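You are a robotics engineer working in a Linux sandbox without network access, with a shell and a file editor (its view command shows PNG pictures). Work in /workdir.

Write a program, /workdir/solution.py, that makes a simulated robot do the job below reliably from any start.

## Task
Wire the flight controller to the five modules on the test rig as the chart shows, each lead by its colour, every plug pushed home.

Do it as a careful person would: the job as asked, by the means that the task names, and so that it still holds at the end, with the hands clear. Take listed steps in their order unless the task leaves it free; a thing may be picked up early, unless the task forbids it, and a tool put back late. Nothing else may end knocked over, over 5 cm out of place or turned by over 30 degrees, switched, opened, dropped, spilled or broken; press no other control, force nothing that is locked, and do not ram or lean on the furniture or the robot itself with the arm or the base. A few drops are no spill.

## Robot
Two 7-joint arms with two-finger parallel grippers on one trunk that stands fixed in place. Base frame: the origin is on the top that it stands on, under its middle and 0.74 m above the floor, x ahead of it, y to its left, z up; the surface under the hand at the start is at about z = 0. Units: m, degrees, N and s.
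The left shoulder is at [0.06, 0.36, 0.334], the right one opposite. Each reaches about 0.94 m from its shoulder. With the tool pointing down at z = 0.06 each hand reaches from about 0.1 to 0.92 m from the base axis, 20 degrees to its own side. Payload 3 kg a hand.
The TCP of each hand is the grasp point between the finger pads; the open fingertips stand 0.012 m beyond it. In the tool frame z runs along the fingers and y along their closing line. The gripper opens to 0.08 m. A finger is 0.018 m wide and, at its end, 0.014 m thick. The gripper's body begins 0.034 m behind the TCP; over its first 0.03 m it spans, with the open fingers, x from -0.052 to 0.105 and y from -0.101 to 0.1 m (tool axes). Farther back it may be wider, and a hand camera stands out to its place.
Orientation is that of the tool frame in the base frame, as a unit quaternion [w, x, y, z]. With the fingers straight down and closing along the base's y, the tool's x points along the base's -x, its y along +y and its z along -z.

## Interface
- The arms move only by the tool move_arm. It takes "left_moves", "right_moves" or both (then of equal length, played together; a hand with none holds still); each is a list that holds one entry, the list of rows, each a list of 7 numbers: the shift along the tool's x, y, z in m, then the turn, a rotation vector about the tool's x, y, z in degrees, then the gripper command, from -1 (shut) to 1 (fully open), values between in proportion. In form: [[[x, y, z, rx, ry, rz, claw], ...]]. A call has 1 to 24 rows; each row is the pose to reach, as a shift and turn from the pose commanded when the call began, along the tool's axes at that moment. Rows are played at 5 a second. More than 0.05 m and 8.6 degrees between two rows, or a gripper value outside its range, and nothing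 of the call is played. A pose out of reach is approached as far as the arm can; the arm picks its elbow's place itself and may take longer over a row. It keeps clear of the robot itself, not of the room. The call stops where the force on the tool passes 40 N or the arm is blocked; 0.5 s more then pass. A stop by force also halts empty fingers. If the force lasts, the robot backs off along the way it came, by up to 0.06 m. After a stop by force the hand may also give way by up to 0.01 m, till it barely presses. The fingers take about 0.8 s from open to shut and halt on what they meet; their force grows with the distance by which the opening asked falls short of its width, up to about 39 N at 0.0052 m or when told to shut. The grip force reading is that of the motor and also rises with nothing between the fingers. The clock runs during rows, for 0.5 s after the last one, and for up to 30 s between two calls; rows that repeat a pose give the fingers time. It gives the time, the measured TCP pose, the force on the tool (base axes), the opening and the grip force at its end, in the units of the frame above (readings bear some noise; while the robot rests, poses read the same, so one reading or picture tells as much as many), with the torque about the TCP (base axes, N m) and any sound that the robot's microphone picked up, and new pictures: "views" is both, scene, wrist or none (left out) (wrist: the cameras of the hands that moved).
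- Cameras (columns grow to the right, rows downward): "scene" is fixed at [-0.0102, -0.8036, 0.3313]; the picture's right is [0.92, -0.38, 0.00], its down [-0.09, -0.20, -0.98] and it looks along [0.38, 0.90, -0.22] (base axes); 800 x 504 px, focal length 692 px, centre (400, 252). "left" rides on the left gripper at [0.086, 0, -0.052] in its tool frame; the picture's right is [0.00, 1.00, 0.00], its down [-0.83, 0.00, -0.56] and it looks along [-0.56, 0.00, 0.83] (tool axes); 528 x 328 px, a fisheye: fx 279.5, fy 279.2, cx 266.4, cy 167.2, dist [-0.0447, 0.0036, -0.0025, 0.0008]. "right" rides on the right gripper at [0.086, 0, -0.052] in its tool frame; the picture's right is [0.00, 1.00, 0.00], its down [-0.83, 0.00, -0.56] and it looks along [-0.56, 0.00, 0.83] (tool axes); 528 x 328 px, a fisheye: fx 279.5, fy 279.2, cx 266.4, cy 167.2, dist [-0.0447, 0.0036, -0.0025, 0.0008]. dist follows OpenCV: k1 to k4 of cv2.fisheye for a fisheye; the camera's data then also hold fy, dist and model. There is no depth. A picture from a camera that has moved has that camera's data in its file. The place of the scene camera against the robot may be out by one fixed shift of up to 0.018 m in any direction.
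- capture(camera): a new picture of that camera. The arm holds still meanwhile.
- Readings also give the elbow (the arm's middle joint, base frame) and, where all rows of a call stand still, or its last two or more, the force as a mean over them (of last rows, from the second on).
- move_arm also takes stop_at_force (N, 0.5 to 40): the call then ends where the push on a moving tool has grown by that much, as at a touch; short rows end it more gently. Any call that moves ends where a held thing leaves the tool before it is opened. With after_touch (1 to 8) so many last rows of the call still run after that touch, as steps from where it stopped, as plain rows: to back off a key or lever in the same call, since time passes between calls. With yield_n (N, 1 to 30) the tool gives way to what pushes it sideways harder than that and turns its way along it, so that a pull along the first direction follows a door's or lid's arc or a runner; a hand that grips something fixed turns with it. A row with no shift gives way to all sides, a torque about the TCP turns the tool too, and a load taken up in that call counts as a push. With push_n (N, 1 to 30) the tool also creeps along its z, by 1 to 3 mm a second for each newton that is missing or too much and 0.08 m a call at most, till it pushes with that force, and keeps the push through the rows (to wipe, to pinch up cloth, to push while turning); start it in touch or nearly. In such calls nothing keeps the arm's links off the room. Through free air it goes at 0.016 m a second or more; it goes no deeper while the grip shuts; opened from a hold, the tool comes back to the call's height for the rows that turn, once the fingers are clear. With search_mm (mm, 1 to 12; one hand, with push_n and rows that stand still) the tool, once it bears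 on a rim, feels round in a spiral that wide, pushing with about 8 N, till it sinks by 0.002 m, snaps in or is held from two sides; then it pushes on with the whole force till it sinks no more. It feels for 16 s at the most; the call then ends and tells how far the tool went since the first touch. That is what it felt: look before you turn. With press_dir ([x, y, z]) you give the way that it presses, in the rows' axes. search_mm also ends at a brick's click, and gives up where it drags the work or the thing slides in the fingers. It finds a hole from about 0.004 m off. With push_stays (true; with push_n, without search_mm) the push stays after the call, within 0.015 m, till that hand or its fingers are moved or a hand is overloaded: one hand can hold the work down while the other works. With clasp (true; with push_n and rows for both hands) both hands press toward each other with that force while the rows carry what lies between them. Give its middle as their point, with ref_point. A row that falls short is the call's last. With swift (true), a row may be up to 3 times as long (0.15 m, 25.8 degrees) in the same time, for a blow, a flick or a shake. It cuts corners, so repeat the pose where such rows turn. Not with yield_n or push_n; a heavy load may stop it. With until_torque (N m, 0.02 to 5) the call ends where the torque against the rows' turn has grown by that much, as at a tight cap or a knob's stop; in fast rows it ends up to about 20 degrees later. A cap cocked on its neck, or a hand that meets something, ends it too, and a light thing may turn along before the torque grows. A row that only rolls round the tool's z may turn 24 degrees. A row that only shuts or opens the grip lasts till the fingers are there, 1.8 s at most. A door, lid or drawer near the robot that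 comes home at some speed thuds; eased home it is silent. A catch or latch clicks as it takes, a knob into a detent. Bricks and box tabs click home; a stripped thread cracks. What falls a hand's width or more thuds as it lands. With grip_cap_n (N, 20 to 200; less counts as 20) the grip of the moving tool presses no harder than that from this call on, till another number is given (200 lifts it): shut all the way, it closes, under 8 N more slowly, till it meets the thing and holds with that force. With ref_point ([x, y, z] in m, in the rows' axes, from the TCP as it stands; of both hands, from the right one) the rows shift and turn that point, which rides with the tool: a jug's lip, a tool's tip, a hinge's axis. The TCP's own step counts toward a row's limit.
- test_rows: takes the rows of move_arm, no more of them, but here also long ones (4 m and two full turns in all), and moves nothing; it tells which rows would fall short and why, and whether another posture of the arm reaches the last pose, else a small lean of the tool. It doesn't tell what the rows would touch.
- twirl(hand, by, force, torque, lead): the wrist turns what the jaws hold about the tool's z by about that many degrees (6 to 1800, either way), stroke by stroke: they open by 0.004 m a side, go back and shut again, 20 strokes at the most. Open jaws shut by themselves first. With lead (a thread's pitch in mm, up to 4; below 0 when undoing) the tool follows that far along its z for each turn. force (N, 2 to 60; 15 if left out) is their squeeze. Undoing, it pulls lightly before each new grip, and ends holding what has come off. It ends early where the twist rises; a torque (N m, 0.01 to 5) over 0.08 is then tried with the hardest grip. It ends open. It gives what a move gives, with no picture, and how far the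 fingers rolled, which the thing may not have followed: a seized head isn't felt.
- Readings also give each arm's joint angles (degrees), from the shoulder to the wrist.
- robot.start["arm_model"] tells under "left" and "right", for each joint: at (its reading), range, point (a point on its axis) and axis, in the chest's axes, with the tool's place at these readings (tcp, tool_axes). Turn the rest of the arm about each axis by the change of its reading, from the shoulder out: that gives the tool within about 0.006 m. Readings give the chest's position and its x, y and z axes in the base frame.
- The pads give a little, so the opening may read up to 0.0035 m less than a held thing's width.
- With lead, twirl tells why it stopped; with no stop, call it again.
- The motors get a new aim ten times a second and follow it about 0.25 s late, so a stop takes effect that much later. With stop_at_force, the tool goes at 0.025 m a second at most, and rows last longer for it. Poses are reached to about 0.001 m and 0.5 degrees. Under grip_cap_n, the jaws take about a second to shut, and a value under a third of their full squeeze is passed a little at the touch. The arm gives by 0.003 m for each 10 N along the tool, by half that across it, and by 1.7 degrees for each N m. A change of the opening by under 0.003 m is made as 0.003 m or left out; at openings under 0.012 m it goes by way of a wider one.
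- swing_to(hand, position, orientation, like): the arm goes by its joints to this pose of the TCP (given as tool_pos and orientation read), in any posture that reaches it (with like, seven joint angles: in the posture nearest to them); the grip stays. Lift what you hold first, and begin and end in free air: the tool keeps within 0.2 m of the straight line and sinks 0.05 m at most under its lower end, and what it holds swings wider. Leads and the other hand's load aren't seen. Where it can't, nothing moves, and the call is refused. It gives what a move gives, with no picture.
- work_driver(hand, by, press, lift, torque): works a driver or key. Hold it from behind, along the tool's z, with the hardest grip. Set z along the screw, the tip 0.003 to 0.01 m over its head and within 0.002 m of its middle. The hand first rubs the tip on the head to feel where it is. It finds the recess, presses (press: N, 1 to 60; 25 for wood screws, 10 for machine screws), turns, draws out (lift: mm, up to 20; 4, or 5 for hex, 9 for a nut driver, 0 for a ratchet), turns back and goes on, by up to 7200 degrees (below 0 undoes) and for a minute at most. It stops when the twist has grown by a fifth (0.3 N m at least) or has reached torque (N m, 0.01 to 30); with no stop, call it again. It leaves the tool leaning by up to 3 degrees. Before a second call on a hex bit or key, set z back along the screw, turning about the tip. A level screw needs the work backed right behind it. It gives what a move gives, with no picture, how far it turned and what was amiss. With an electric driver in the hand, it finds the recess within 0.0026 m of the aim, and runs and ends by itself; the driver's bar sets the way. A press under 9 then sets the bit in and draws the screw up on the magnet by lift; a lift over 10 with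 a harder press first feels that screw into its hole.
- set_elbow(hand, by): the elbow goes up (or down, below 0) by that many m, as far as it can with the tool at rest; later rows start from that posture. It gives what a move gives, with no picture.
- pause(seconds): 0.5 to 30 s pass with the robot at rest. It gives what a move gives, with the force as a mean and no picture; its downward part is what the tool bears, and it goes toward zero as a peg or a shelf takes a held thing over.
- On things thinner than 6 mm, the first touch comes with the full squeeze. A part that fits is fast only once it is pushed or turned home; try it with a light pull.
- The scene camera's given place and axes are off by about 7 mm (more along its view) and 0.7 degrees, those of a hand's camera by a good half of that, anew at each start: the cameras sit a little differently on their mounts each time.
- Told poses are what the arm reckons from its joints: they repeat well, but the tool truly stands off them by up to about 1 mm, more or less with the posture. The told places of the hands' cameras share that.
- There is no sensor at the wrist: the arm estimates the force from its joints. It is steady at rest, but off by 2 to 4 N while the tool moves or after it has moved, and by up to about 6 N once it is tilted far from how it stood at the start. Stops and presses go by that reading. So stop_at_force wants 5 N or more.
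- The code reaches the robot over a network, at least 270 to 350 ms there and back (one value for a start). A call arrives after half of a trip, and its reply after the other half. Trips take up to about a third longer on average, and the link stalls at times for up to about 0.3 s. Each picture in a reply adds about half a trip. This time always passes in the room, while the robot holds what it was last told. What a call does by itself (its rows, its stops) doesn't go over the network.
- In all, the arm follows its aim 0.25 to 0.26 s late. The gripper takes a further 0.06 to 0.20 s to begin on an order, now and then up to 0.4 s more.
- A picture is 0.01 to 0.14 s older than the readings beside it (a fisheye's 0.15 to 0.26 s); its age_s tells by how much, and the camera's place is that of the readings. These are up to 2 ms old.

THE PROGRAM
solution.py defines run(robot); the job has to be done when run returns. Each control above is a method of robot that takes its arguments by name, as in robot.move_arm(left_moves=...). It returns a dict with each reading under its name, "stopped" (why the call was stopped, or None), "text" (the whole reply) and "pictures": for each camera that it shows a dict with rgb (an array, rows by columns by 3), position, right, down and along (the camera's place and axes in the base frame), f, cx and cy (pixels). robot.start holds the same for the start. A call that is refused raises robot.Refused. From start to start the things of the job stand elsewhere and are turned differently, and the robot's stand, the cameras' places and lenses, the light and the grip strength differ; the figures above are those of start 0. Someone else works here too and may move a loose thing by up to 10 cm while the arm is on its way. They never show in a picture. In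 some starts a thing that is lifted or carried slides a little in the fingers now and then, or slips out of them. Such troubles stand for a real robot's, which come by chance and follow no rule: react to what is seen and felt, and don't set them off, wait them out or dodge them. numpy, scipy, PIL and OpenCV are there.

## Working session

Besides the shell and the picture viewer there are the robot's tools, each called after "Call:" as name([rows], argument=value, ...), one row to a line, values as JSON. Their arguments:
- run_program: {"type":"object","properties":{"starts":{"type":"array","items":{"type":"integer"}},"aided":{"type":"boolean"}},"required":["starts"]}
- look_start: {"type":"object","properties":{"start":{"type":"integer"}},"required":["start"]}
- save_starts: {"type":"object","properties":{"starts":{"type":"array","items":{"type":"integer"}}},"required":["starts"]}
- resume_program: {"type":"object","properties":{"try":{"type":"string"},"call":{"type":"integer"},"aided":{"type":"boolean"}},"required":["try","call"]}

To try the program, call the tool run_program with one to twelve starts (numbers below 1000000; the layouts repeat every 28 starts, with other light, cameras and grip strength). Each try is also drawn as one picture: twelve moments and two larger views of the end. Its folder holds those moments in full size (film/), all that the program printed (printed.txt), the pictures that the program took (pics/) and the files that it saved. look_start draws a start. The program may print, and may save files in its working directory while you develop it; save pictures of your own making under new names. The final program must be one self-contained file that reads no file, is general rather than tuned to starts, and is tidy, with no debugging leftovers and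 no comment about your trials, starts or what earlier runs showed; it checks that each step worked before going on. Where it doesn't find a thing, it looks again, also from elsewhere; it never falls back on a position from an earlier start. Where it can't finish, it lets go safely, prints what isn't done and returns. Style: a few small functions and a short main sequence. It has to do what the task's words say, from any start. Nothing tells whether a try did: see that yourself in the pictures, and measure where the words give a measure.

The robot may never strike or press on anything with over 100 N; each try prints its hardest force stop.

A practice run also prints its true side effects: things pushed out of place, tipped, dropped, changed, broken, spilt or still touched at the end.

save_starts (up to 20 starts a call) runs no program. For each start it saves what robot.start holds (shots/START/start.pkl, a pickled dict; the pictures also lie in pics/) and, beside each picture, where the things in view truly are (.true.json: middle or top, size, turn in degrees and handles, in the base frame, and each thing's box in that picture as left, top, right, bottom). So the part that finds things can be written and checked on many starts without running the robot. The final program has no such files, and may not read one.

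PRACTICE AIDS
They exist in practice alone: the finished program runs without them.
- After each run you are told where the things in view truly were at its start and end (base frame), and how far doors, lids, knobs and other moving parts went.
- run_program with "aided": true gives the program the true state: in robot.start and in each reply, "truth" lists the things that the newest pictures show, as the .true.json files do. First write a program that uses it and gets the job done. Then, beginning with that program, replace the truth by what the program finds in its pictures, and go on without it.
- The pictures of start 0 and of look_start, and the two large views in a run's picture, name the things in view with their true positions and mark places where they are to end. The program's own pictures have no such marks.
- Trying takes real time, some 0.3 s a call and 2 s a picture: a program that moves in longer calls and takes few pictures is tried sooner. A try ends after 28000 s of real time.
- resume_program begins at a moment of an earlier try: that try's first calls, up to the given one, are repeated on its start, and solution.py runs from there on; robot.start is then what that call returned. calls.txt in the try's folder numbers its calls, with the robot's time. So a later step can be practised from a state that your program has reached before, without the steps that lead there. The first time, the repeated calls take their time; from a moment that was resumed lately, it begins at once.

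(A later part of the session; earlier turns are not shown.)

```bash
cd /workdir && cat dev/parts/a_base.py dev/parts/b_arms.py
```

```text
"""Wires the flight controller to the five modules on the test rig as the chart shows.

All places are in the rig's frame: x points into the sockets, whose faces lie at x = 0,
y to the left and z up from the table. Lengths are in metres, angles in degrees.
"""
from collections import Counter, namedtuple
from functools import cache
from itertools import groupby, product

import cv2
import numpy as np
from scipy import ndimage
from scipy.optimize import least_squares
from scipy.spatial.transform import Rotation

SIDES = {"left": 1, "right": -1}
OTHER = {"left": "right", "right": "left"}
SHOULDERS = {"left": (0.06, 0.36, 0.334), "right": (0.06, -0.36, 0.334)}  # in the base frame
WRIST = (0, 0, -0.207)  # in the tool's frame
HUES = {"red": 2, "orange": 23, "yellow": 49, "green": 131, "blue": 222, "purple": 270}
LEADS = ("red", "yellow", "green", "blue", "white")

# The rig's sockets from left to right; tilt is how far the hand has to lean back there
# to pass under what stands on the module.
Socket = namedtuple("Socket", "name y tilt")
SOCKETS = (Socket("GPS module", 0.2705, 21), Socket("RADIO", 0.185, 6), Socket("CAM", 0.105, -4),
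           Socket("GPS", 0.065, -4), Socket("BAT", 0.025, -4), Socket("RX", -0.015, -4),
           Socket("VTX", -0.055, -4), Socket("CAMERA", -0.135, 5), Socket("VIDEO", -0.21, 16),
           Socket("POWER", -0.285, -4))
SOCKET_Z = 0.036
RIG_END = 0.33

# A plug's frame lies in the middle of its body, with x toward the metal tip.
HALF_LENGTH, HALF_WIDTH, HALF_HEIGHT = 0.013, 0.009, 0.007
TIP = 0.023
RELIEF_RADIUS = 0.0035


class Setback(Exception):
    """A step did not work; the job goes on from a new look at the table."""


# ---------------------------------------------------------------- geometry

def frame(position, rotation):
    result = np.eye(4)
    result[:3, :3], result[:3, 3] = rotation, position
    return result


def pose(position, yaw=0.0, pitch=0.0):
    return frame(position, Rotation.from_euler("ZY", [yaw, -pitch], degrees=True).as_matrix())


def tool(position, yaw=0.0, tilt=0.0):
    """Pose of a hand whose fingers point down, leaning ahead by tilt, its camera behind."""
    return pose(position, yaw, tilt) @ np.diag([-1.0, 1, -1, 1])


def moved(start, shift):
    return frame(start[:3, 3] + shift, start[:3, :3])


def at_height(start, z):
    return frame([*start[:2, 3], z], start[:3, :3])


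def apply(transform, points):
    return np.asarray(points) @ transform[:3, :3].T + transform[:3, 3]


def row_between(start, goal):
    step = np.linalg.inv(start) @ goal
    return np.r_[step[:3, 3], Rotation.from_matrix(step[:3, :3]).as_rotvec(degrees=True)]


def grid(xs, ys, zs=(0.0,)):
    return np.array(list(product(xs, ys, zs)))


def ramp(value, low, high):
    return np.clip((value - low) / (high - low), 0, 1)


def maximise(score, start, spread, count=600, rounds=8):
    """Random search that narrows round the best row; score rates many rows at once."""
    random = np.random.default_rng(0)
    best, spread = np.array(start, float), np.array(spread, float)
    for _ in range(rounds):
        rows = np.vstack([best, best + random.uniform(-1, 1, (count, len(best))) * spread])
        scores = score(rows)
        best, spread = rows[scores.argmax()], spread * 0.6
    return best, scores.max()


# ---------------------------------------------------------------- pictures

class View:
    """A hand camera's picture, white-balanced on the table, and the place it was taken from."""

    def __init__(self, hand, picture):
        self.hand, self.lens, self.masks = hand, picture, {}
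        axes = np.stack([picture["right"], picture["down"], picture["along"]], 1)
        self.told = self.camera = frame(picture["position"], axes)
        rgb = picture["rgb"].astype(np.float32)
        self.rgb = rgb / np.median(rgb[20:200, 100:430].reshape(-1, 3), 0).clip(1)
        value = self.rgb.max(2)
        ground = ndimage.percentile_filter(value[2::4, 2::4], 58, 15)
        self.contrast = value / (cv2.resize(ground, value.shape[::-1]) + 0.01)

    def place(self, rig, mount):
        """Puts the camera into the rig's frame, corrected for the way it sits on its hand."""
        error = frame(mount[:3], Rotation.from_rotvec(mount[3:]).as_matrix())
        self.camera = np.linalg.inv(rig) @ self.told @ error
        return self

    def pixels(self, points):
        x, y, z = np.moveaxis(apply(np.linalg.inv(self.camera), points), -1, 0)
        radius = np.hypot(x, y) + 1e-12
        angle = np.arctan2(radius, z)
        scale = angle * np.polyval([*self.lens["dist"][::-1], 1], angle ** 2) / radius
        return np.stack([self.lens["cx"] + self.lens["f"] * scale * x,
                         self.lens["cy"] + self.lens["fy"] * scale * y], -1)

    def sample(self, image, points):
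        u, v = np.moveaxis(self.pixels(points), -1, 0)
        return ndimage.map_coordinates(image, [v, u], order=1)

    def sees(self, points):
        """Whether the points are in the picture and not behind the open fingers."""
        u, v = np.moveaxis(self.pixels(points), -1, 0)
        off = abs(u - self.lens["cx"])
        return (off < 225) & (v > 2) & (v < np.where(off < 65, 290, 220))

    def mask(self, colour):
        """How much each pixel looks like this colour, from 0 to 1."""
        if colour not in self.masks:
            hue, saturation, value = cv2.split(cv2.cvtColor(self.rgb, cv2.COLOR_RGB2HSV))
            if colour in HUES:
                off = abs((hue - HUES[colour] + 180) % 360 - 180)
                wide = 1.8 if colour in ("green", "blue") else 1
                mask = (ramp(off / wide, 17, 10) * ramp(saturation, 0.2, 0.4)
                        * ramp(value, 0.15, 0.3))
            elif colour == "white":
                mask = ramp(self.contrast, 1.12, 1.33) * ramp(saturation, 0.3, 0.18)
            elif colour == "pale":
                mask = ramp(value, 0.3, 0.55) * ramp(saturation, 0.33, 0.2)
            else:
                mask = ramp(self.contrast, 0.6, 0.35)
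            self.masks[colour] = mask.astype(np.float32)
        return self.masks[colour]


# ---------------------------------------------------------------- arms

class Arms:
    """Moves the hands in the rig's frame and keeps the newest readings."""

    def __init__(self, robot):
        self.robot, self.reading = robot, robot.start
        self.rig = np.eye(4)
        self.mounts = {hand: np.zeros(6) for hand in SIDES}
        self.openings = {hand: 0.08 for hand in SIDES}
        self.latched = 0

    def keep(self, reading):
        """Takes a new reading and counts the plugs heard to snap home or pop out."""
        self.reading = reading
        sounds = " ".join(line for line in reading["text"].splitlines() if line.startswith("heard"))
        self.latched += sounds.count("snap") - sounds.count("pop")

    def at(self, hand):
        turn = Rotation.from_quat(np.roll(self.reading[hand + "_orientation"], -1))
        return np.linalg.inv(self.rig) @ frame(self.reading[hand + "_tool_pos"], turn.as_matrix())

    def force(self, hand):
        return self.reading[hand + "_ft_force"] @ self.rig[:3, :3]

    def width(self, hand):
        return self.reading[hand + "_grip_width"]

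    def moves(self, rows):
        return {hand + "_moves": [[[*map(float, row), self.openings[hand] / 0.04 - 1]
                                   for row in rows[hand]]] for hand in rows}

    def play(self, rows, views="none", **options):
        """Plays rows of shifts and turns; tells whether they ran to their end."""
        self.keep(self.robot.move_arm(**self.moves(rows), views=views, **options))
        return not self.reading["stopped"]

    def move(self, goals, step=0.04, rest=0, **options):
        """Takes hands to their goals along straight lines; tells whether they got there."""
        for _ in range(6):
            ways = {hand: row_between(self.at(hand), goal) for hand, goal in goals.items()}
            count = int(max(max(np.linalg.norm(way[:3]) / step, np.linalg.norm(way[3:]) / 8)
                            for way in ways.values())) + 1
            shares = np.minimum(np.arange(1, count + rest + 1) / count, 1)[:24, None]
            if not self.play({hand: shares * way for hand, way in ways.items()}, **options):
                return False
            if shares[-1] == 1:
                break
        misses = [row_between(self.at(hand), goal) for hand, goal in goals.items()]
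        return all(np.linalg.norm(m[:3]) < 0.012 and np.linalg.norm(m[3:]) < 3 for m in misses)

    def shift(self, hand, way, step=0.02, rest=0, **options):
        """Shifts the hand's commanded pose, whatever presses on it."""
        row = np.r_[way @ self.at(hand)[:3, :3], 0, 0, 0]
        count = int(np.linalg.norm(way) / step) + 1
        shares = np.minimum(np.arange(1, count + rest + 1) / count, 1)[:, None]
        return self.play({hand: shares * row}, **options)

    def grip(self, hand, opening):
        self.openings[hand] = opening
        self.play({hand: np.zeros((4, 6))})

    def look(self, goals, **options):
        """Moves the hands, lets them settle and gives their cameras' views."""
        self.move(goals, rest=3, views="wrist", **options)
        return [View(hand, self.reading["pictures"][hand]).place(self.rig, self.mounts[hand])
                for hand in goals]

    def reaches(self, hand, poses):
        rows = [row_between(self.at(hand), goal) for goal in poses]
        return "every row is in reach" in self.robot.test_rows(**self.moves({hand: rows}))["text"]

    def foot(self, hand):
        return apply(np.linalg.inv(self.rig), SHOULDERS[hand])[:2]

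    def posture(self, hand, goal):
        """For a pose: the wrist's distance from the shoulder, the first and last joint's angle."""
        place = self.rig @ goal
        way = apply(place, WRIST) - SHOULDERS[hand]
        x, y, z = way @ place[:3, :3]
        first = -SIDES[hand] * np.degrees(np.arctan2(way[1], way[0]))
        yaw = np.degrees(np.arctan2(-place[0, 1], place[1, 1]))
        return np.hypot(np.hypot(x, y) - 0.088, z), first, first + SIDES[hand] * yaw

    def strain(self, hand, poses):
        """The trouble that the arm has with these poses: 0 where it is at ease, 6 at its limits."""
        span, _, last = np.array([self.posture(hand, goal) for goal in poses]).T
        parts = np.array([apply(goal, [[0, 0, 0], WRIST]) for goal in poses])
        room = np.linalg.norm(parts[..., :2] - self.foot(OTHER[hand]), axis=2).min(1)
        return 6 * max(0, np.max([(0.36 - span) / 0.14, (span - 0.62) / 0.09, (last - 80) / 39,
                                  (0.32 - room) / 0.12])) ** 4

    def within(self, hand, place, near):
        """The nearest place in easy reach, off the other arm and at least so far from its foot."""
        for arm, least, most in ((OTHER[hand], 0.32, np.inf), (hand, near, 0.64)):
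            foot = self.foot(arm)
            distance = np.linalg.norm(place - foot)
            place = foot + (place - foot) / distance * np.clip(distance, least, most)
        return place

    def over(self, hand, x, y):
        """A pose high above the table, as near to this place as the arm is at ease."""
        return tool([*self.within(hand, (x, y), 0.42), 0.33])

    def swing(self, hand, goal):
        """Goes to a pose high up; the arm, which winds itself up over many moves, is unwound."""
        x, y, z = self.at(hand)[:3, 3]
        if z < 0.25:
            self.move({hand: self.over(hand, x, y)})
        _, first, last = self.posture(hand, goal)
        place = self.rig @ goal
        turn = np.roll(Rotation.from_matrix(place[:3, :3]).as_quat(), 1)
        try:
            self.keep(self.robot.swing_to(hand=hand, position=place[:3, 3].tolist(),
                                          orientation=turn.tolist(),
                                          like=[first, 0, 0, 125, 0, 60, last]))
        except self.robot.Refused:
            note("refused", hand=hand)  # DEV
            self.move({hand: goal})

    def step_aside(self, hand):
        aside = np.linalg.inv(self.rig) @ tool([0.34, 0.66 * SIDES[hand], 0.33])
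        if np.linalg.norm((self.at(hand) - aside)[:3, 3]) > 0.03:
            self.swing(hand, aside)

    def take_turn(self, hand, x, y):
        """Brings one hand high above a place and the other out of its way."""
        self.step_aside(OTHER[hand])
        self.swing(hand, self.over(hand, x, y))


# ---------------------------------------------------------------- the rig

def socket_place(index):
    return np.array([0, SOCKETS[index].y, SOCKET_Z])


def largest_patch(mask, least, bridge=1):
    patches, _ = ndimage.label(ndimage.binary_closing(mask > 0.5, np.ones((bridge, 1))))
    sizes = np.bincount(patches.ravel(), minlength=2)[1:]
    return patches == sizes.argmax() + 1 if sizes.max() >= least else None


def spot_module(views, colour):
    """Where on the table the module of this colour stands, roughly, or None."""
    x, y = np.meshgrid(np.arange(0.2, 0.6, 0.003), np.arange(-0.65, 0.65, 0.003))
    points = np.stack([x, y, np.full_like(x, 0.045)], -1)
    masks = [view.sample(view.mask(colour), points) * view.sees(points) for view in views]
    patch = largest_patch(max(masks, key=np.sum), 150)
    return None if patch is None else points[patch, :2].mean(0)


def spot_rig(arms, x, y):
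    """Places the rig roughly by its purple RADIO and orange POWER modules, if both show."""
    arms.rig, arms.mounts = np.eye(4), {hand: np.zeros(6) for hand in SIDES}
    arms.move({hand: at_height(arms.at(hand), 0.37) for hand in SIDES})
    radio, power = SOCKETS[1].y, SOCKETS[9].y
    views = arms.look({"left": tool([x, y + radio, 0.3]), "right": tool([x, y + power, 0.3])})
    purple, orange = spot_module(views, "purple"), spot_module(views, "orange")
    if purple is None or orange is None:
        return False
    span = purple - orange
    middle = pose([*(purple + orange) / 2, 0], np.degrees(np.arctan2(-span[0], span[1])))
    arms.rig = middle @ pose([-0.018, -(radio + power) / 2, 0])
    note("rough", views=views, place=arms.rig[:2, 3], x=x, y=y)  # DEV
    return abs(np.linalg.norm(span) - (radio - power)) < 0.03


def find_socket(view, place, reach):
    """Where a socket's hole and bright rim show on the rig's face, near place, or None."""
    cell = 0.00025
    u, v = view.pixels(place)
    scale = np.linalg.norm(view.pixels(place + cell * np.eye(3)[1:]) - (u, v), axis=1)
    if not (15 < u < 513 and 8 < v < 318) or scale.min() < 0.17:
        return None
    extra = round(reach / cell)
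    y, z = np.meshgrid(np.arange(-35 - extra, 36 + extra) * cell,
                       np.arange(-19 - extra, 20 + extra) * cell)
    face = view.sample(view.rgb.mean(2), place + np.stack([0 * y, y, z], -1))
    outside = np.maximum(abs(y) - 0.0064, abs(z) - 0.00265)[extra:-extra, extra:-extra]
    rim, wall = (ramp(outside - edge, -cell / 2, cell / 2) for edge in (0, 0.0009))
    patterns = [ndimage.gaussian_filter(rim + (shade - 1) * wall, 0.75 / scale[::-1])
                for shade in (0, 0.25, 0.5, 1)]
    match = np.max([cv2.matchTemplate(face, pattern.astype(np.float32), cv2.TM_CCOEFF_NORMED)
                    for pattern in patterns], 0)
    j, i = np.unravel_index(match.argmax(), match.shape)
    if match[j, i] < 0.75 or min(i, j) == 0 or max(i, j) == 2 * extra:
        return None
    peaks = [(a - c) / (2 * (a - 2 * b + c))
             for a, b, c in (match[j, i - 1:i + 2], match[j - 1:j + 2, i])]
    return place + np.array([0, i + peaks[0] - extra, j + peaks[1] - extra]) * cell


def fit_rig(arms, views, reaches):
    """Fits the rig's place and the way each camera sits on its hand to views of the sockets;
    tells whether enough sockets bear the fit out."""
    rough = arms.rig

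    def adopt(values):
        arms.rig = rough @ pose([values[0], values[1], 0], np.degrees(values[2]))
        arms.mounts = dict(zip(SIDES, values[3:].reshape(2, 6)))
        for view in views:
            view.place(arms.rig, arms.mounts[view.hand])

    def misses(values):
        adopt(values)
        pixels = [view.pixels(place) - pixel for view, place, pixel in sightings]
        return np.r_[np.ravel(pixels), values[3:] * np.tile(np.repeat([75, 43], 3), 2)]

    values = np.concatenate([np.zeros(3), *arms.mounts.values()])
    for reach in reaches:
        adopt(values)
        sightings = [(view, place, view.pixels(found))
                     for view, place in product(views, map(socket_place, range(len(SOCKETS))))
                     if (found := find_socket(view, place, reach)) is not None]
        values = least_squares(misses, values, loss="soft_l1", f_scale=0.5, x_scale=0.001).x
    good = np.linalg.norm(misses(values)[:-12].reshape(-1, 2), axis=1) < 1.5
    counts = Counter(sighting[0].hand for sighting, fits in zip(sightings, good) if fits)
    note("calibrated", values=values * 1000, counts=counts, total=len(good), rig=arms.rig, mounts=arms.mounts, views=views)  # DEV
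    return counts[views[-1].hand] >= 10


def calibrate(arms):
    """Each hand views the sockets from afar and then from as near as a plug will be held."""
    views = []
    for hand, side in SIDES.items():
        arms.take_turn(hand, -0.06, 0)
        for x, y, z, yaw, tilt in ((-0.075, 0.03, 0.2, 0, -10), (-0.13, 0.2, 0.1, -35, 10),
                                   (-0.065, 0.22, 0.09, 0, 20), (-0.13, 0, 0.1, 35, 10),
                                   (-0.15, 0, 0.12, 0, 25), (-0.07, 0.02, 0.09, 0, 15)):
            views += arms.look({hand: tool([x, -side * y, z], -side * yaw, tilt)})
        if not fit_rig(arms, views, (0.018, 0.008, 0.003)):
            return False
        for index, tilt in ((4, 22), (4 + side, 12), (4 + 2 * side, 22)):
            place = socket_place(index) + [-0.022, 0, 0.008]
            views += arms.look({hand: tool(place, 0, tilt)}, step=0.02)
        arms.move({hand: tool([-0.06, 0, 0.1], 0, 15)})
        if not fit_rig(arms, views, (0.003,)):
            return False
    return True


def find_rig(arms):
    for x, y in ((0.34, -0.05), (0.36, 0.03), (0.36, -0.14), (0.26, -0.05), (0.42, -0.05)):
        if spot_rig(arms, x, y) and calibrate(arms):
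            return
    raise Setback("the rig and its sockets were not found")


# ---------------------------------------------------------------- the chart

def chart_colours(view):
    """The colours of the ten lines under the chart's boxes, from left to right, or None."""
    def on_chart(y, up):
        return np.stack([0.11 + 0.585 * up, y, 0.81 * up], -1)

    y, up = np.meshgrid(np.arange(-0.32, 0.32, 0.001), np.arange(0.14, 0.34, 0.001))
    feet = []
    for colour in ("purple", "orange"):
        box = largest_patch(view.sample(view.mask(colour), on_chart(y, up)), 400, 15)
        if box is None:
            return None
        feet.append([y[box].mean(), np.percentile(up[box], 2)])
    share, below = np.meshgrid(np.arange(-0.23, 1.07, 0.002), np.linspace(0.007, 0.013, 7))
    line = feet[0] + share[..., None] * np.subtract(feet[1], feet[0])
    strip = on_chart(line[..., 0], line[..., 1] - below)
    shade = view.sample(view.rgb.min(2), strip).mean(0)
    ink = shade < 0.88 * ndimage.percentile_filter(shade, 80, 61)
    lines, _ = ndimage.label(ndimage.binary_closing(ink, np.ones(13)))
    colours = []
    for part, in ndimage.find_objects(lines):
        shares = {c: view.sample(view.mask(c), strip[:, part]).mean() for c in LEADS if c in HUES}
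        colours.append(max(shares, key=shares.get) if max(shares.values()) > 0.2 else "white")
    note("chart", colours=colours, views=[view])  # DEV
    if sorted(colours[2:7]) == sorted(colours[:2] + colours[7:]) == sorted(LEADS):
        return colours
    return None


def read_chart(arms):
    """The colour of the lead that the chart shows for each socket."""
    for hand, y, z in (("right", 0, 0.32), ("right", -0.04, 0.3), ("left", 0, 0.32),
                       ("left", 0.05, 0.3), ("right", 0.08, 0.35), ("left", -0.08, 0.35)):
        arms.take_turn(hand, -0.06, y)
        wiring = chart_colours(*arms.look({hand: tool([0.02, y, z], 0, 26)}))
        if wiring:
            return wiring
    raise Setback("the chart could not be read")
```

```bash
cd /workdir && cat dev/parts/c_table.py dev/parts/d_hand.py
```

```text
# ---------------------------------------------------------------- plugs on the table

Plug = namedtuple("Plug", "colour x y heading score z pitch", defaults=(0.0, HALF_HEIGHT, 0.0))

BODY = grid(np.linspace(-0.0115, 0.0115, 9), np.linspace(-0.0075, 0.0075, 6))
AROUND = np.vstack([grid(np.linspace(-0.012, 0.012, 9), (-0.0115, 0.0115)),
                    grid((-0.0155, 0.0155), (-0.008, -0.0065, 0.0065, 0.008))])
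RELIEF = grid((-0.0155, -0.017, -0.0185), (-0.001, 0.001))
CORD = grid((-0.024, -0.027, -0.030), (-0.001, 0.001))


def laid(rows, points):
    """The points of a plug's frame on the table, for each row of x, y and heading."""
    rows = np.atleast_2d(rows)
    turned = np.exp(1j * np.radians(rows[:, 2:])) * (points[:, 0] + 1j * points[:, 1])
    return np.stack([rows[:, :1] + turned.real, rows[:, 1:2] + turned.imag], -1)


def plug_frame(plug, turn=0.0):
    return pose([plug.x, plug.y, plug.z], plug.heading + turn, plug.pitch)


def other_than(colour):
    return [other for other in LEADS if other != colour]


class Table:
    """A map of the colours on the table, put together from views that look down."""

    def __init__(self, views, low, high, cell):
        self.low, self.cell = np.array(low), cell
        x, y = np.meshgrid(*(np.arange(a, b, cell) for a, b in zip(low, high)), indexing="ij")
        points = np.stack([x, y, np.full_like(x, HALF_HEIGHT)], -1)
        distance = np.array([np.where(view.sees(points), abs(y - view.camera[1, 3]), np.inf)
                             for view in views])
        open_table = np.isfinite(distance.min(0)) & ((x < -0.012) | (abs(y) > RIG_END + 0.03))
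        nearest = distance.argmin(0)
        self.maps = {colour: open_table * np.choose(
            nearest, [view.sample(view.mask(colour), points) for view in views])
            for colour in (*LEADS, "black")}

    def cells(self, places):
        return np.moveaxis((places - self.low) / self.cell, -1, 0)

    def read(self, colour, places):
        return ndimage.map_coordinates(self.maps[colour], self.cells(places), order=1)

    def likeness(self, colour, rows):
        """How well a plug with its black sleeve and cord fits at each row of x, y and heading."""
        def share(name, points):
            return self.read(name, laid(rows, points)).mean(1)
        return (share(colour, BODY) - 0.7 * share(colour, AROUND)
                + 0.25 * share("black", RELIEF) + 0.15 * share(colour, CORD))

    def plugs(self, colour):
        """The loose plugs of a colour, the clearest first."""
        filled = ndimage.uniform_filter(self.maps[colour], round(0.018 / self.cell))
        found = []
        for _ in range(5):
            peak = np.unravel_index(filled.argmax(), filled.shape)
            if filled[peak] < 0.42:
                break
            start = [*(self.low + np.array(peak) * self.cell), 0]
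            fits = [maximise(lambda rows: self.likeness(colour, rows), np.add(start, [0, 0, turn]),
                             [0.008, 0.008, 50], 200) for turn in (0, 90, 180, -90)]
            (x, y, heading), score = max(fits, key=lambda fit: fit[1])
            if score > 0.35 and all(np.hypot(x - p.x, y - p.y) > 0.015 for p in found):
                found.append(Plug(colour, x, y, (heading + 180) % 360 - 180, score))
            cv2.circle(filled, (int(peak[1]), int(peak[0])), round(0.016 / self.cell), 0, -1)
        return sorted(found, key=lambda plug: -plug.score)

    def clutter(self, plug, points, colours=LEADS):
        """The share of these points of the plug's frame that leads lie on."""
        places = laid(plug[1:4], points)[0]
        return np.max([self.read(colour, places) for colour in colours], 0).mean()

    def nearness(self, colours, places):
        """How closely these leads pass by the places; about 1 right on a cord."""
        taken = np.max([self.maps[colour] for colour in colours], 0) > 0.15
        near = ndimage.gaussian_filter(ndimage.maximum_filter(taken, 3) * 7.0, 0.02 / self.cell)
        return ndimage.map_coordinates(near, self.cells(places), order=1)

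    def lies_on(self, upper, lower):
        """How many cells of one lead fill gaps in the other's cord, as where it lies across it."""
        cells = np.argwhere((self.maps[upper] > 0.7) & (self.maps[lower] < 0.2))
        both_ways = grid((-0.021, -0.016, -0.011, 0.011, 0.016, 0.021), (0,))
        lines = laid(grid((0,), (0,), np.arange(0, 180, 10)), both_ways)
        probes = np.moveaxis(cells[:, None, None] + lines / self.cell, -1, 0)
        cord = ndimage.map_coordinates(ndimage.maximum_filter(self.maps[lower], 3), probes, order=1)
        return (cord.min(2).max(1) > 0.05).sum()

    def cord(self, plug):
        """Places along the cord behind a plug, 4 mm apart, headed toward the plug."""
        ahead = grid(np.arange(-0.016, 0, 0.004), (-0.001, 0, 0.001))
        turns = np.arange(-20, 21, 4)
        row, trail = np.r_[laid(plug[1:4], grid((-0.018,), (0,)))[0, 0], plug.heading], []
        for _ in range(20):
            rows = row + np.outer(turns, [0, 0, 1])
            scores = self.read(plug.colour, laid(rows, ahead)).mean(1) - 0.003 * abs(turns)
            if scores.max() < 0.15:
                break
            row = rows[scores.argmax()]
            row[:2] = laid(row, grid((-0.004,), (0,)))[0, 0]
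            trail.append(Plug(plug.colour, *row))
        return trail


# ---------------------------------------------------------------- picking up and laying down

Grasp = namedtuple("Grasp", "hand tilt turn")
# A lead is lifted by one plug till the hand is over top; its other plug comes down at landing.
Hoist = namedtuple("Hoist", "top landing")

HAND_OUTLINE = np.vstack([grid((-0.052,), np.linspace(-0.04, 0.04, 5), (-0.034, -0.1)),
                          grid((-0.042, 0.042), (-0.07, 0.07), (-0.034, -0.1)),
                          grid((-0.033, 0.033), (-0.1, 0.1), (-0.034, -0.1)),
                          grid((0.105,), (-0.03, 0.03), (-0.05,)),
                          grid((-0.009, 0.009), (-0.032, 0.032), (0.012,))])
FINGER = grid(np.linspace(-0.012, 0.008, 11), np.linspace(0.013, 0.028, 8))
HOVER_Z = 0.065
CARRY_Z = 0.075
HOIST_Z = 0.48


def beside_rig(x, y):
    return abs(y) > RIG_END + (0.03 if x > 0.04 else 0.1)


def grasp_pose(plug, grasp, gap=0.0015, along=0.0):
    """The hand's pose round a plug, with the fingertips this far above its underside."""
    sin, cos = np.sin(np.radians(grasp.tilt)), np.cos(np.radians(grasp.tilt))
    place = [along - 0.003 - 0.012 * sin, 0, 0.012 * cos + 0.009 * abs(sin) + gap - HALF_HEIGHT]
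    return plug_frame(plug, grasp.turn) @ tool(place, 0, grasp.tilt)


def clear_of_rig(hand_pose, seated):
    """Whether the hand keeps off the modules and its fingers off the plugs in these sockets."""
    x, y, z = apply(hand_pose, HAND_OUTLINE).T
    on_rig = ((abs(y) < np.where(x < 0.07, RIG_END, 0.25)) & (z < 0.15)
              & (x > np.where(z > 0.065, 0.003, -0.005)))
    x, y, _ = apply(hand_pose, grid((-0.009, 0.009), np.linspace(-0.03, 0.03, 7), (0.006,))).T
    return not on_rig.any() and not any(((x > -0.03) & (abs(y - SOCKETS[index].y) < 0.012)).any()
                                        for index in seated)


def crowding(table, plug, along=0.0, inward=0.0):
    """How much of the place for each finger is taken by leads."""
    return np.array([table.clutter(plug, (FINGER + [along, -inward, 0]) * [1, side, 1])
                     for side in (1, -1)])


def covered(table, plug):
    return table.clutter(plug, BODY * 0.9, other_than(plug.colour)) > 0.04


def look_closely(arms, hand, plug):
    """Finds the plug again from right above it."""
    x = min(plug.x + 0.05, 0.16 if beside_rig(plug.x, plug.y) else 0.0)
    arms.take_turn(hand, x, plug.y)
    view, = arms.look({hand: tool([x, plug.y, 0.15], 0, np.interp(x, [0.09, 0.16], [-22, -12]))})
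    table = Table([view], (plug.x - 0.11, plug.y - 0.11), (plug.x + 0.11, plug.y + 0.11), 0.0008)
    near = [p for p in table.plugs(plug.colour) if np.hypot(p.x - plug.x, p.y - plug.y) < 0.012]
    note("close", table=table, plugs=near, plug=plug, views=[view])  # DEV
    if not near:
        raise Setback(f"the {plug.colour} plug is no longer where it was")
    return near[0], table


def above(hand_pose):
    """The same pose higher up: over the aerials near the rig, but low near the shoulders."""
    return at_height(hand_pose, np.interp(hand_pose[0, 3], [-0.13, -0.08], [0.08, 0.16]))


def body_mask(view, colour):
    return view.mask("pale" if colour == "white" else colour)


def find_sleeve(view, colour, expected, lowest, highest):
    """Where the black sleeve leaves a plug's back, in the plug's expected frame, or None."""
    value = view.rgb.max(2)
    arc = np.radians(np.linspace(-10, 190, 15))
    ring = np.stack([0 * arc, np.cos(arc), np.sin(arc)], 1)
    cell = 0.00015
    backs = grid((-HALF_LENGTH,), np.arange(-0.003, 0.003, cell), np.arange(lowest, highest, cell))

    def around(image, off):
        places = apply(expected, backs[:, None] + ring * (RELIEF_RADIUS + off))
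        return view.sample(image, places).mean(1)

    darkness = 1 - around(value, -0.0009) / (around(value, 0.0012) + 0.01)
    outline = around(value, 0.0005) - around(value, -0.0005)
    best = np.argmax(outline * ramp(darkness, 0, 0.6) * around(body_mask(view, colour), 0.0015))
    return backs[best] if darkness[best] >= 0.3 else None


def look_from_behind(arms, plug, grasp):
    """Gives the plug with its pitch, as a kink in its cord may prop its back up."""
    down = grasp_pose(plug, grasp)
    arms.openings[grasp.hand] = 0.035
    arms.move({grasp.hand: above(down)})
    view, = arms.look({grasp.hand: at_height(down, HOVER_Z)}, step=0.025)
    back = find_sleeve(view, plug.colour, plug_frame(plug), -0.003, 0.015)
    rise = 0 if back is None else max(back[2], 0)
    note("behind", back=back if back is None else back[1:] * 1000, views=[view], colour=plug.colour, expected=plug_frame(plug))  # DEV
    return plug._replace(z=plug.z + rise / 2, pitch=-np.degrees(np.arcsin(rise / 2 / HALF_LENGTH)))


def close_on(arms, hand, down, goal, opening):
    """Comes down with the fingers so far open, slides along to the goal and shuts them."""
    arms.openings[hand] = opening
    there = ((arms.at(hand)[2, 3] < CARRY_Z or arms.move({hand: above(down)}))
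             and arms.move({hand: at_height(down, HOVER_Z)}, step=0.025, rest=1)
             and arms.move({hand: moved(down, [0, 0, 0.01])}, stop_at_force=12)
             and arms.move({hand: down}, step=0.003, stop_at_force=12)
             and (down is goal or arms.move({hand: goal}, step=0.004, stop_at_force=12)))
    if not there:
        raise Setback("something was in the way of the fingers")
    arms.grip(hand, 0)


def holds_plug(arms, hand):
    return abs(arms.width(hand) - 0.0172) < 0.0013


def tip_over(arms, plug, grasp, seated, toward_rig):
    """Rolls a plug off its narrow side with one open finger, which rises as it pushes."""
    arms.grip(grasp.hand, 0.04)
    side = 1 if (arms.at(grasp.hand)[0, 1] > 0) == toward_rig else -1
    for across, gap in ((0.011, 0.008), (0.027, 0.021), (0.036, 0.016)):
        goal = grasp_pose(plug, grasp._replace(tilt=0), gap, 0.003) @ pose([0, across * side, 0])
        if not (clear_of_rig(goal, seated)
                and arms.move({grasp.hand: goal}, step=0.003, stop_at_force=8)):
            break


def pick(arms, plug, grasp, table, seated, tries):
    """Grips the plug by its sides, pushing off a lead on top; gives its frame in the hand."""
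    crowded = crowding(table, plug).max() > 0.02
    gap, entry = 0.005 if crowded else 0.0015, 0.0
    down = goal = grasp_pose(plug, grasp, gap)
    if not clear_of_rig(goal, seated):
        raise Setback(f"the {plug.colour} plug lies too near the rig")
    if covered(table, plug):
        entries = [along for along in np.arange(-0.045, 0.04, 0.005)
                   if clear_of_rig(grasp_pose(plug, grasp, gap, along), seated)]
        entry = min(entries, key=lambda a: crowding(table, plug, a).sum() + abs(a), default=0.0)
        down = grasp_pose(plug, grasp, gap, entry)
    note("pick", grasp=grasp, gap=gap, entry=round(entry, 3), crowd=crowding(table, plug).round(2))  # DEV
    opening = (0.025 if crowded else 0.03) + 0.028 * abs(np.sin(np.radians(grasp.turn)))
    close_on(arms, grasp.hand, down, goal, opening)
    note("gripped", width=arms.width(grasp.hand), hand=grasp.hand, plug=plug, grasp=grasp)  # DEV
    if not holds_plug(arms, grasp.hand):
        tip_over(arms, plug, grasp, seated, tries % 2 == 1)
        raise Setback(f"the fingers did not close on the {plug.colour} plug's sides")
    lying = plug_frame(plug, grasp.turn)
    held = np.linalg.inv(arms.at(grasp.hand)) @ lying
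    held[1, 3] = 0
    if entry < -0.004:
        arms.shift(grasp.hand, lying[:3, :3] @ [-0.03, 0, 0.002], step=0.005)
    return held


def off_rig(hand_pose, z):
    """The pose at another height, drawn back from the rig's face unless it is beside the rig."""
    x, y, _ = hand_pose[:3, 3]
    return frame([x if beside_rig(x, y) else min(x, -0.055), y, z], hand_pose[:3, :3])


def laying_out(landing, goal):
    """Poses that set a hanging plug down and draw its cord toward the goal, so it falls flat."""
    x, y = off_rig(goal, 0)[:2, 3] - landing
    line = pose([*landing, 0], np.degrees(np.arctan2(y, x)))
    return [line @ frame([along, 0, z], goal[:3, :3])
            for along, z in ((0.015, HOIST_Z), (0.015, 0.42), (0.125, 0.36), (0.2, 0.29))]


def carry_path(start, goal, hoist=None):
    """Up and over the goal; with hoist, the whole lead is lifted and laid out again."""
    x, y = start[:2, 3]
    path = [at_height(start, CARRY_Z)]
    if hoist:
        path += [off_rig(start, 0.12), frame([*hoist.top, HOIST_Z], start[:3, :3]),
                 *laying_out(hoist.landing, goal), off_rig(goal, 0.16)]
    elif x > (room_to_turn := np.interp(start[1, 1], [0.3, 1], [-0.12, -0.065])):
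        path.append(frame([room_to_turn, y, CARRY_Z], start[:3, :3]))
    return path + [off_rig(goal, CARRY_Z)]


def carry(arms, hand, path):
    width = arms.width(hand)
    for goal in path:
        there = arms.move({hand: goal}, stop_at_force=12)
        if arms.width(hand) < width - 0.002:
            raise Setback("the lead slipped out of the fingers")
        if not there and (arms.reading["stopped"] or goal is path[-1]):
            raise Setback("the hand did not get to where the lead goes")
    note("carried", hand=hand)  # DEV


def lay_down(arms, hand, goal, hoist=None):
    carry(arms, hand, carry_path(arms.at(hand), goal, hoist))
    arms.move({hand: moved(goal, [0, 0, 0.015])}, stop_at_force=8)
    arms.move({hand: goal}, step=0.002, stop_at_force=7)


def let_go(arms, hand):
    """Opens the fingers, lower down if they hold a lead in the air, and rises clear."""
    if arms.openings[hand] == 0:
        if arms.width(hand) > 0.002 and arms.at(hand)[2, 3] > 0.05:
            arms.move({hand: off_rig(arms.at(hand), 0.022)}, step=0.005, stop_at_force=8)
        arms.grip(hand, min(arms.width(hand) + 0.008, 0.08))
    x, _, z = arms.at(hand)[:3, 3]
    if z < 0.06:
        arms.move({hand: moved(arms.at(hand), [-0.008 * (x > -0.05), 0, 0.035])}, step=0.008)
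    arms.openings[hand] = 0.045
    top = off_rig(arms.at(hand), min(above(arms.at(hand))[2, 3], 0.13))
    for _ in range(4):
        if arms.move({hand: top}, stop_at_force=9) or not arms.reading["stopped"]:
            break
        top = off_rig(moved(top, [0.012, 0, 0]), top[2, 3])
    arms.move({hand: above(arms.at(hand))})


def cord_holds(table, plug, seated, spot):
    """Poses of a hand that pinches the plug's cord, pulls it out and lays it down; best first."""
    stretch = grid(np.linspace(-0.01, 0.01, 9), (-0.003, 0, 0.003))
    holds = []
    for (count, place), turn, tilt, way in product(
            enumerate(table.cord(plug)), (0, 20, -20, 40, -40), (0, 15, -12), (0, 180)):
        out = pose([0, 0, 0], place.heading)[:3, :3] @ [-0.04, 0, 0.004]
        out[0] = min(out[0], -0.01)
        place = place._replace(heading=(place.heading + turn + way + 180) % 360 - 180)
        start = grasp_pose(place, Grasp(None, tilt, 0), 0.0007, 0.003)
        if count > 0 and abs(place.heading) < 110 and clear_of_rig(start, seated):
            cost = (4 * crowding(table, place, 0.002, 0.007).sum() + 0.02 * count
                    + 4 * table.clutter(place, stretch, other_than(plug.colour))
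                    + 0.005 * (abs(turn) + abs(tilt)) + 0.003 * way)
            yaw = 100 * np.sign(place.heading) - spot.heading if way else 0
            along = 0 if way else -0.022 - 0.004 * count
            end = grasp_pose(spot, Grasp(None, tilt, yaw), 0.004, along)
            holds.append((cost, start, moved(start, out), end))
    return [hold[1:] for hold in sorted(holds, key=lambda hold: hold[0])]


def tow(arms, hand, start, out, end):
    close_on(arms, hand, start, start, 0.014)
    note("pinched", width=arms.width(hand), start=start[:3, 3], end=end[:3, 3])  # DEV
    if not 0.001 < arms.width(hand) < 0.0065:
        raise Setback("the fingers did not close on the cord")
    carry(arms, hand, [out])
    lay_down(arms, hand, end)


# ---------------------------------------------------------------- pushing a plug in

def fit_held(view, colour, expected):
    """A held plug's frame, from its black sleeve and its far top edge, or None."""
    back = find_sleeve(view, colour, expected, -0.009, 0.009)
    if back is None:
        return None
    plugs = [expected @ pose(back, 0, pitch) @ pose([HALF_LENGTH, 0, 0])
             for pitch in np.arange(-45, 45, 0.2)]
    plugs = [plug for plug in plugs if (view.camera - plug)[:3, 3] @ plug[:3, 2] > HALF_HEIGHT]
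    heights = HALF_HEIGHT + np.array([-0.0012, -0.0004, 0.0004, 0.0012])
    edge = grid((HALF_LENGTH,), np.linspace(-0.005, 0.005, 9), heights)
    places = np.array([apply(plug, edge) for plug in plugs]).reshape(-1, 9, 4, 3)
    steps = [np.diff(view.sample(channel, places[:, :, 1:3]))[..., 0].mean(1)
             for channel in cv2.split(view.rgb)]
    inside, _, _, outside = view.sample(body_mask(view, colour), places).mean(1).T
    edges = np.linalg.norm(steps, axis=0) * np.minimum.accumulate(inside) * (1 - outside) ** 2
    note("held", back=back[1:] * 1000, pitch=lean(np.linalg.inv(expected) @ plugs[edges.argmax()]), edge=edges.max(), views=[view], colour=colour, expected=expected)  # DEV
    return plugs[edges.argmax()] if edges.max() >= 0.03 else None


def holding(held, place):
    """The hand's pose that puts the plug level with its tip at place."""
    return pose(np.subtract(place, [TIP, 0, 0])) @ np.linalg.inv(held)


def lean(held):
    return np.degrees(np.arcsin(held[2, 0]))


def sight(arms, hand, colour, index, held):
    """Sees plug and socket in one picture; gives the plug's frame in the hand and the hole."""
    seen = None
    for drop in (0.0015, 0, 0.003):
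        low = socket_place(index) - [0.017, 0, 0.0005 * lean(held) + drop]
        view, = arms.look({hand: holding(held, low)}, step=0.008)
        if not holds_plug(arms, hand):
            raise Setback("the plug slipped out of the fingers")
        seen = fit_held(view, colour, arms.at(hand) @ held)
        hole = find_socket(view, socket_place(index), 0.004)
        note("sight", hole=None if hole is None else (hole - socket_place(index)) * 1000, hand=hand, seen=seen)  # DEV
        if seen is not None:
            held = np.linalg.inv(arms.at(hand)) @ seen
            if not SOCKETS[index].tilt <= lean(held) < 33:
                raise Setback(f"the {colour} plug has turned in the fingers")
            if hole is not None:
                return held, hole
    return held, socket_place(index)


def feel(arms, hand, index, held):
    """Touches the wall beside the socket with the tip, to learn how far that stands out."""
    wall = socket_place(index) + [0, 0.0045, 0]
    arms.move({hand: holding(held, wall - [0.014, 0, 0])}, step=0.005)
    touched = not arms.shift(hand, [0.023, 0, 0], step=0.001, stop_at_force=6)
    depth = apply(arms.at(hand) @ held, [TIP, 0, 0])[0]
    note("feel", touched=touched, depth=depth * 1000)  # DEV
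    arms.shift(hand, [-0.012, 0, 0], step=0.004)
    if not touched or depth > 0.006:
        raise Setback("the plug has slid back in the fingers")
    return held @ pose([-depth, 0, 0])


def push(arms, hand, held, hole):
    """Lines the plug up and pushes it in step by step; tells whether it snapped home."""
    before = holding(held, hole - [0.003, 0, 0])
    arms.move({hand: holding(held, hole - [0.009, 0, 0])}, step=0.005)
    for _ in range(2):
        arms.move({hand: before}, step=0.003, rest=1)
        if np.linalg.norm((arms.at(hand) - before)[1:3, 3]) < 0.0004:
            break
    return press(arms, hand, held, 0.006)


def press(arms, hand, held, first):
    """Pushes the plug on step by step; tells whether it snapped home."""
    free, latched = arms.force(hand), arms.latched
    for step in (first, *[0.0025] * 12):
        arms.shift(hand, [step, 0, 0], step=0.001)
        depth = apply(arms.at(hand) @ held, [TIP, 0, 0])[0]
        force = free[0] - arms.force(hand)[0]
        note("push", depth=depth * 1000, force=arms.force(hand) - free, snap=arms.latched > latched)  # DEV
        if arms.latched > latched:
            arms.shift(hand, [0.001, 0, 0])
            break
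        if force > 34 or arms.reading["stopped"] or (force > 17 and depth < 0.002):
            break
    arms.shift(hand, [arms.force(hand)[0] * 0.0003, 0, 0], step=0.003)
    return arms.latched > latched


def plug_in(arms, hand, colour, index, held):
    """Aims the held plug at the socket and pushes, a little off the aim if that fails."""
    for attempt, nudge in enumerate(((0, 0), (0, 0), (0, -1), (0, 1), (1, 0), (-1, 0))):
        seen, hole = sight(arms, hand, colour, index, held)
        if attempt or abs(apply(np.linalg.inv(held) @ seen, [TIP, 0, 0])[2]) > 0.002:
            seen, hole = sight(arms, hand, colour, index, feel(arms, hand, index, seen))
        held = seen
        if push(arms, hand, held, hole + np.array([0, *nudge]) * 0.0013):
            arms.grip(hand, 0.025)
            return
        arms.shift(hand, [-0.018, 0, 0], step=0.003)
    raise Setback(f"the {colour} plug did not go into {SOCKETS[index].name}")
```

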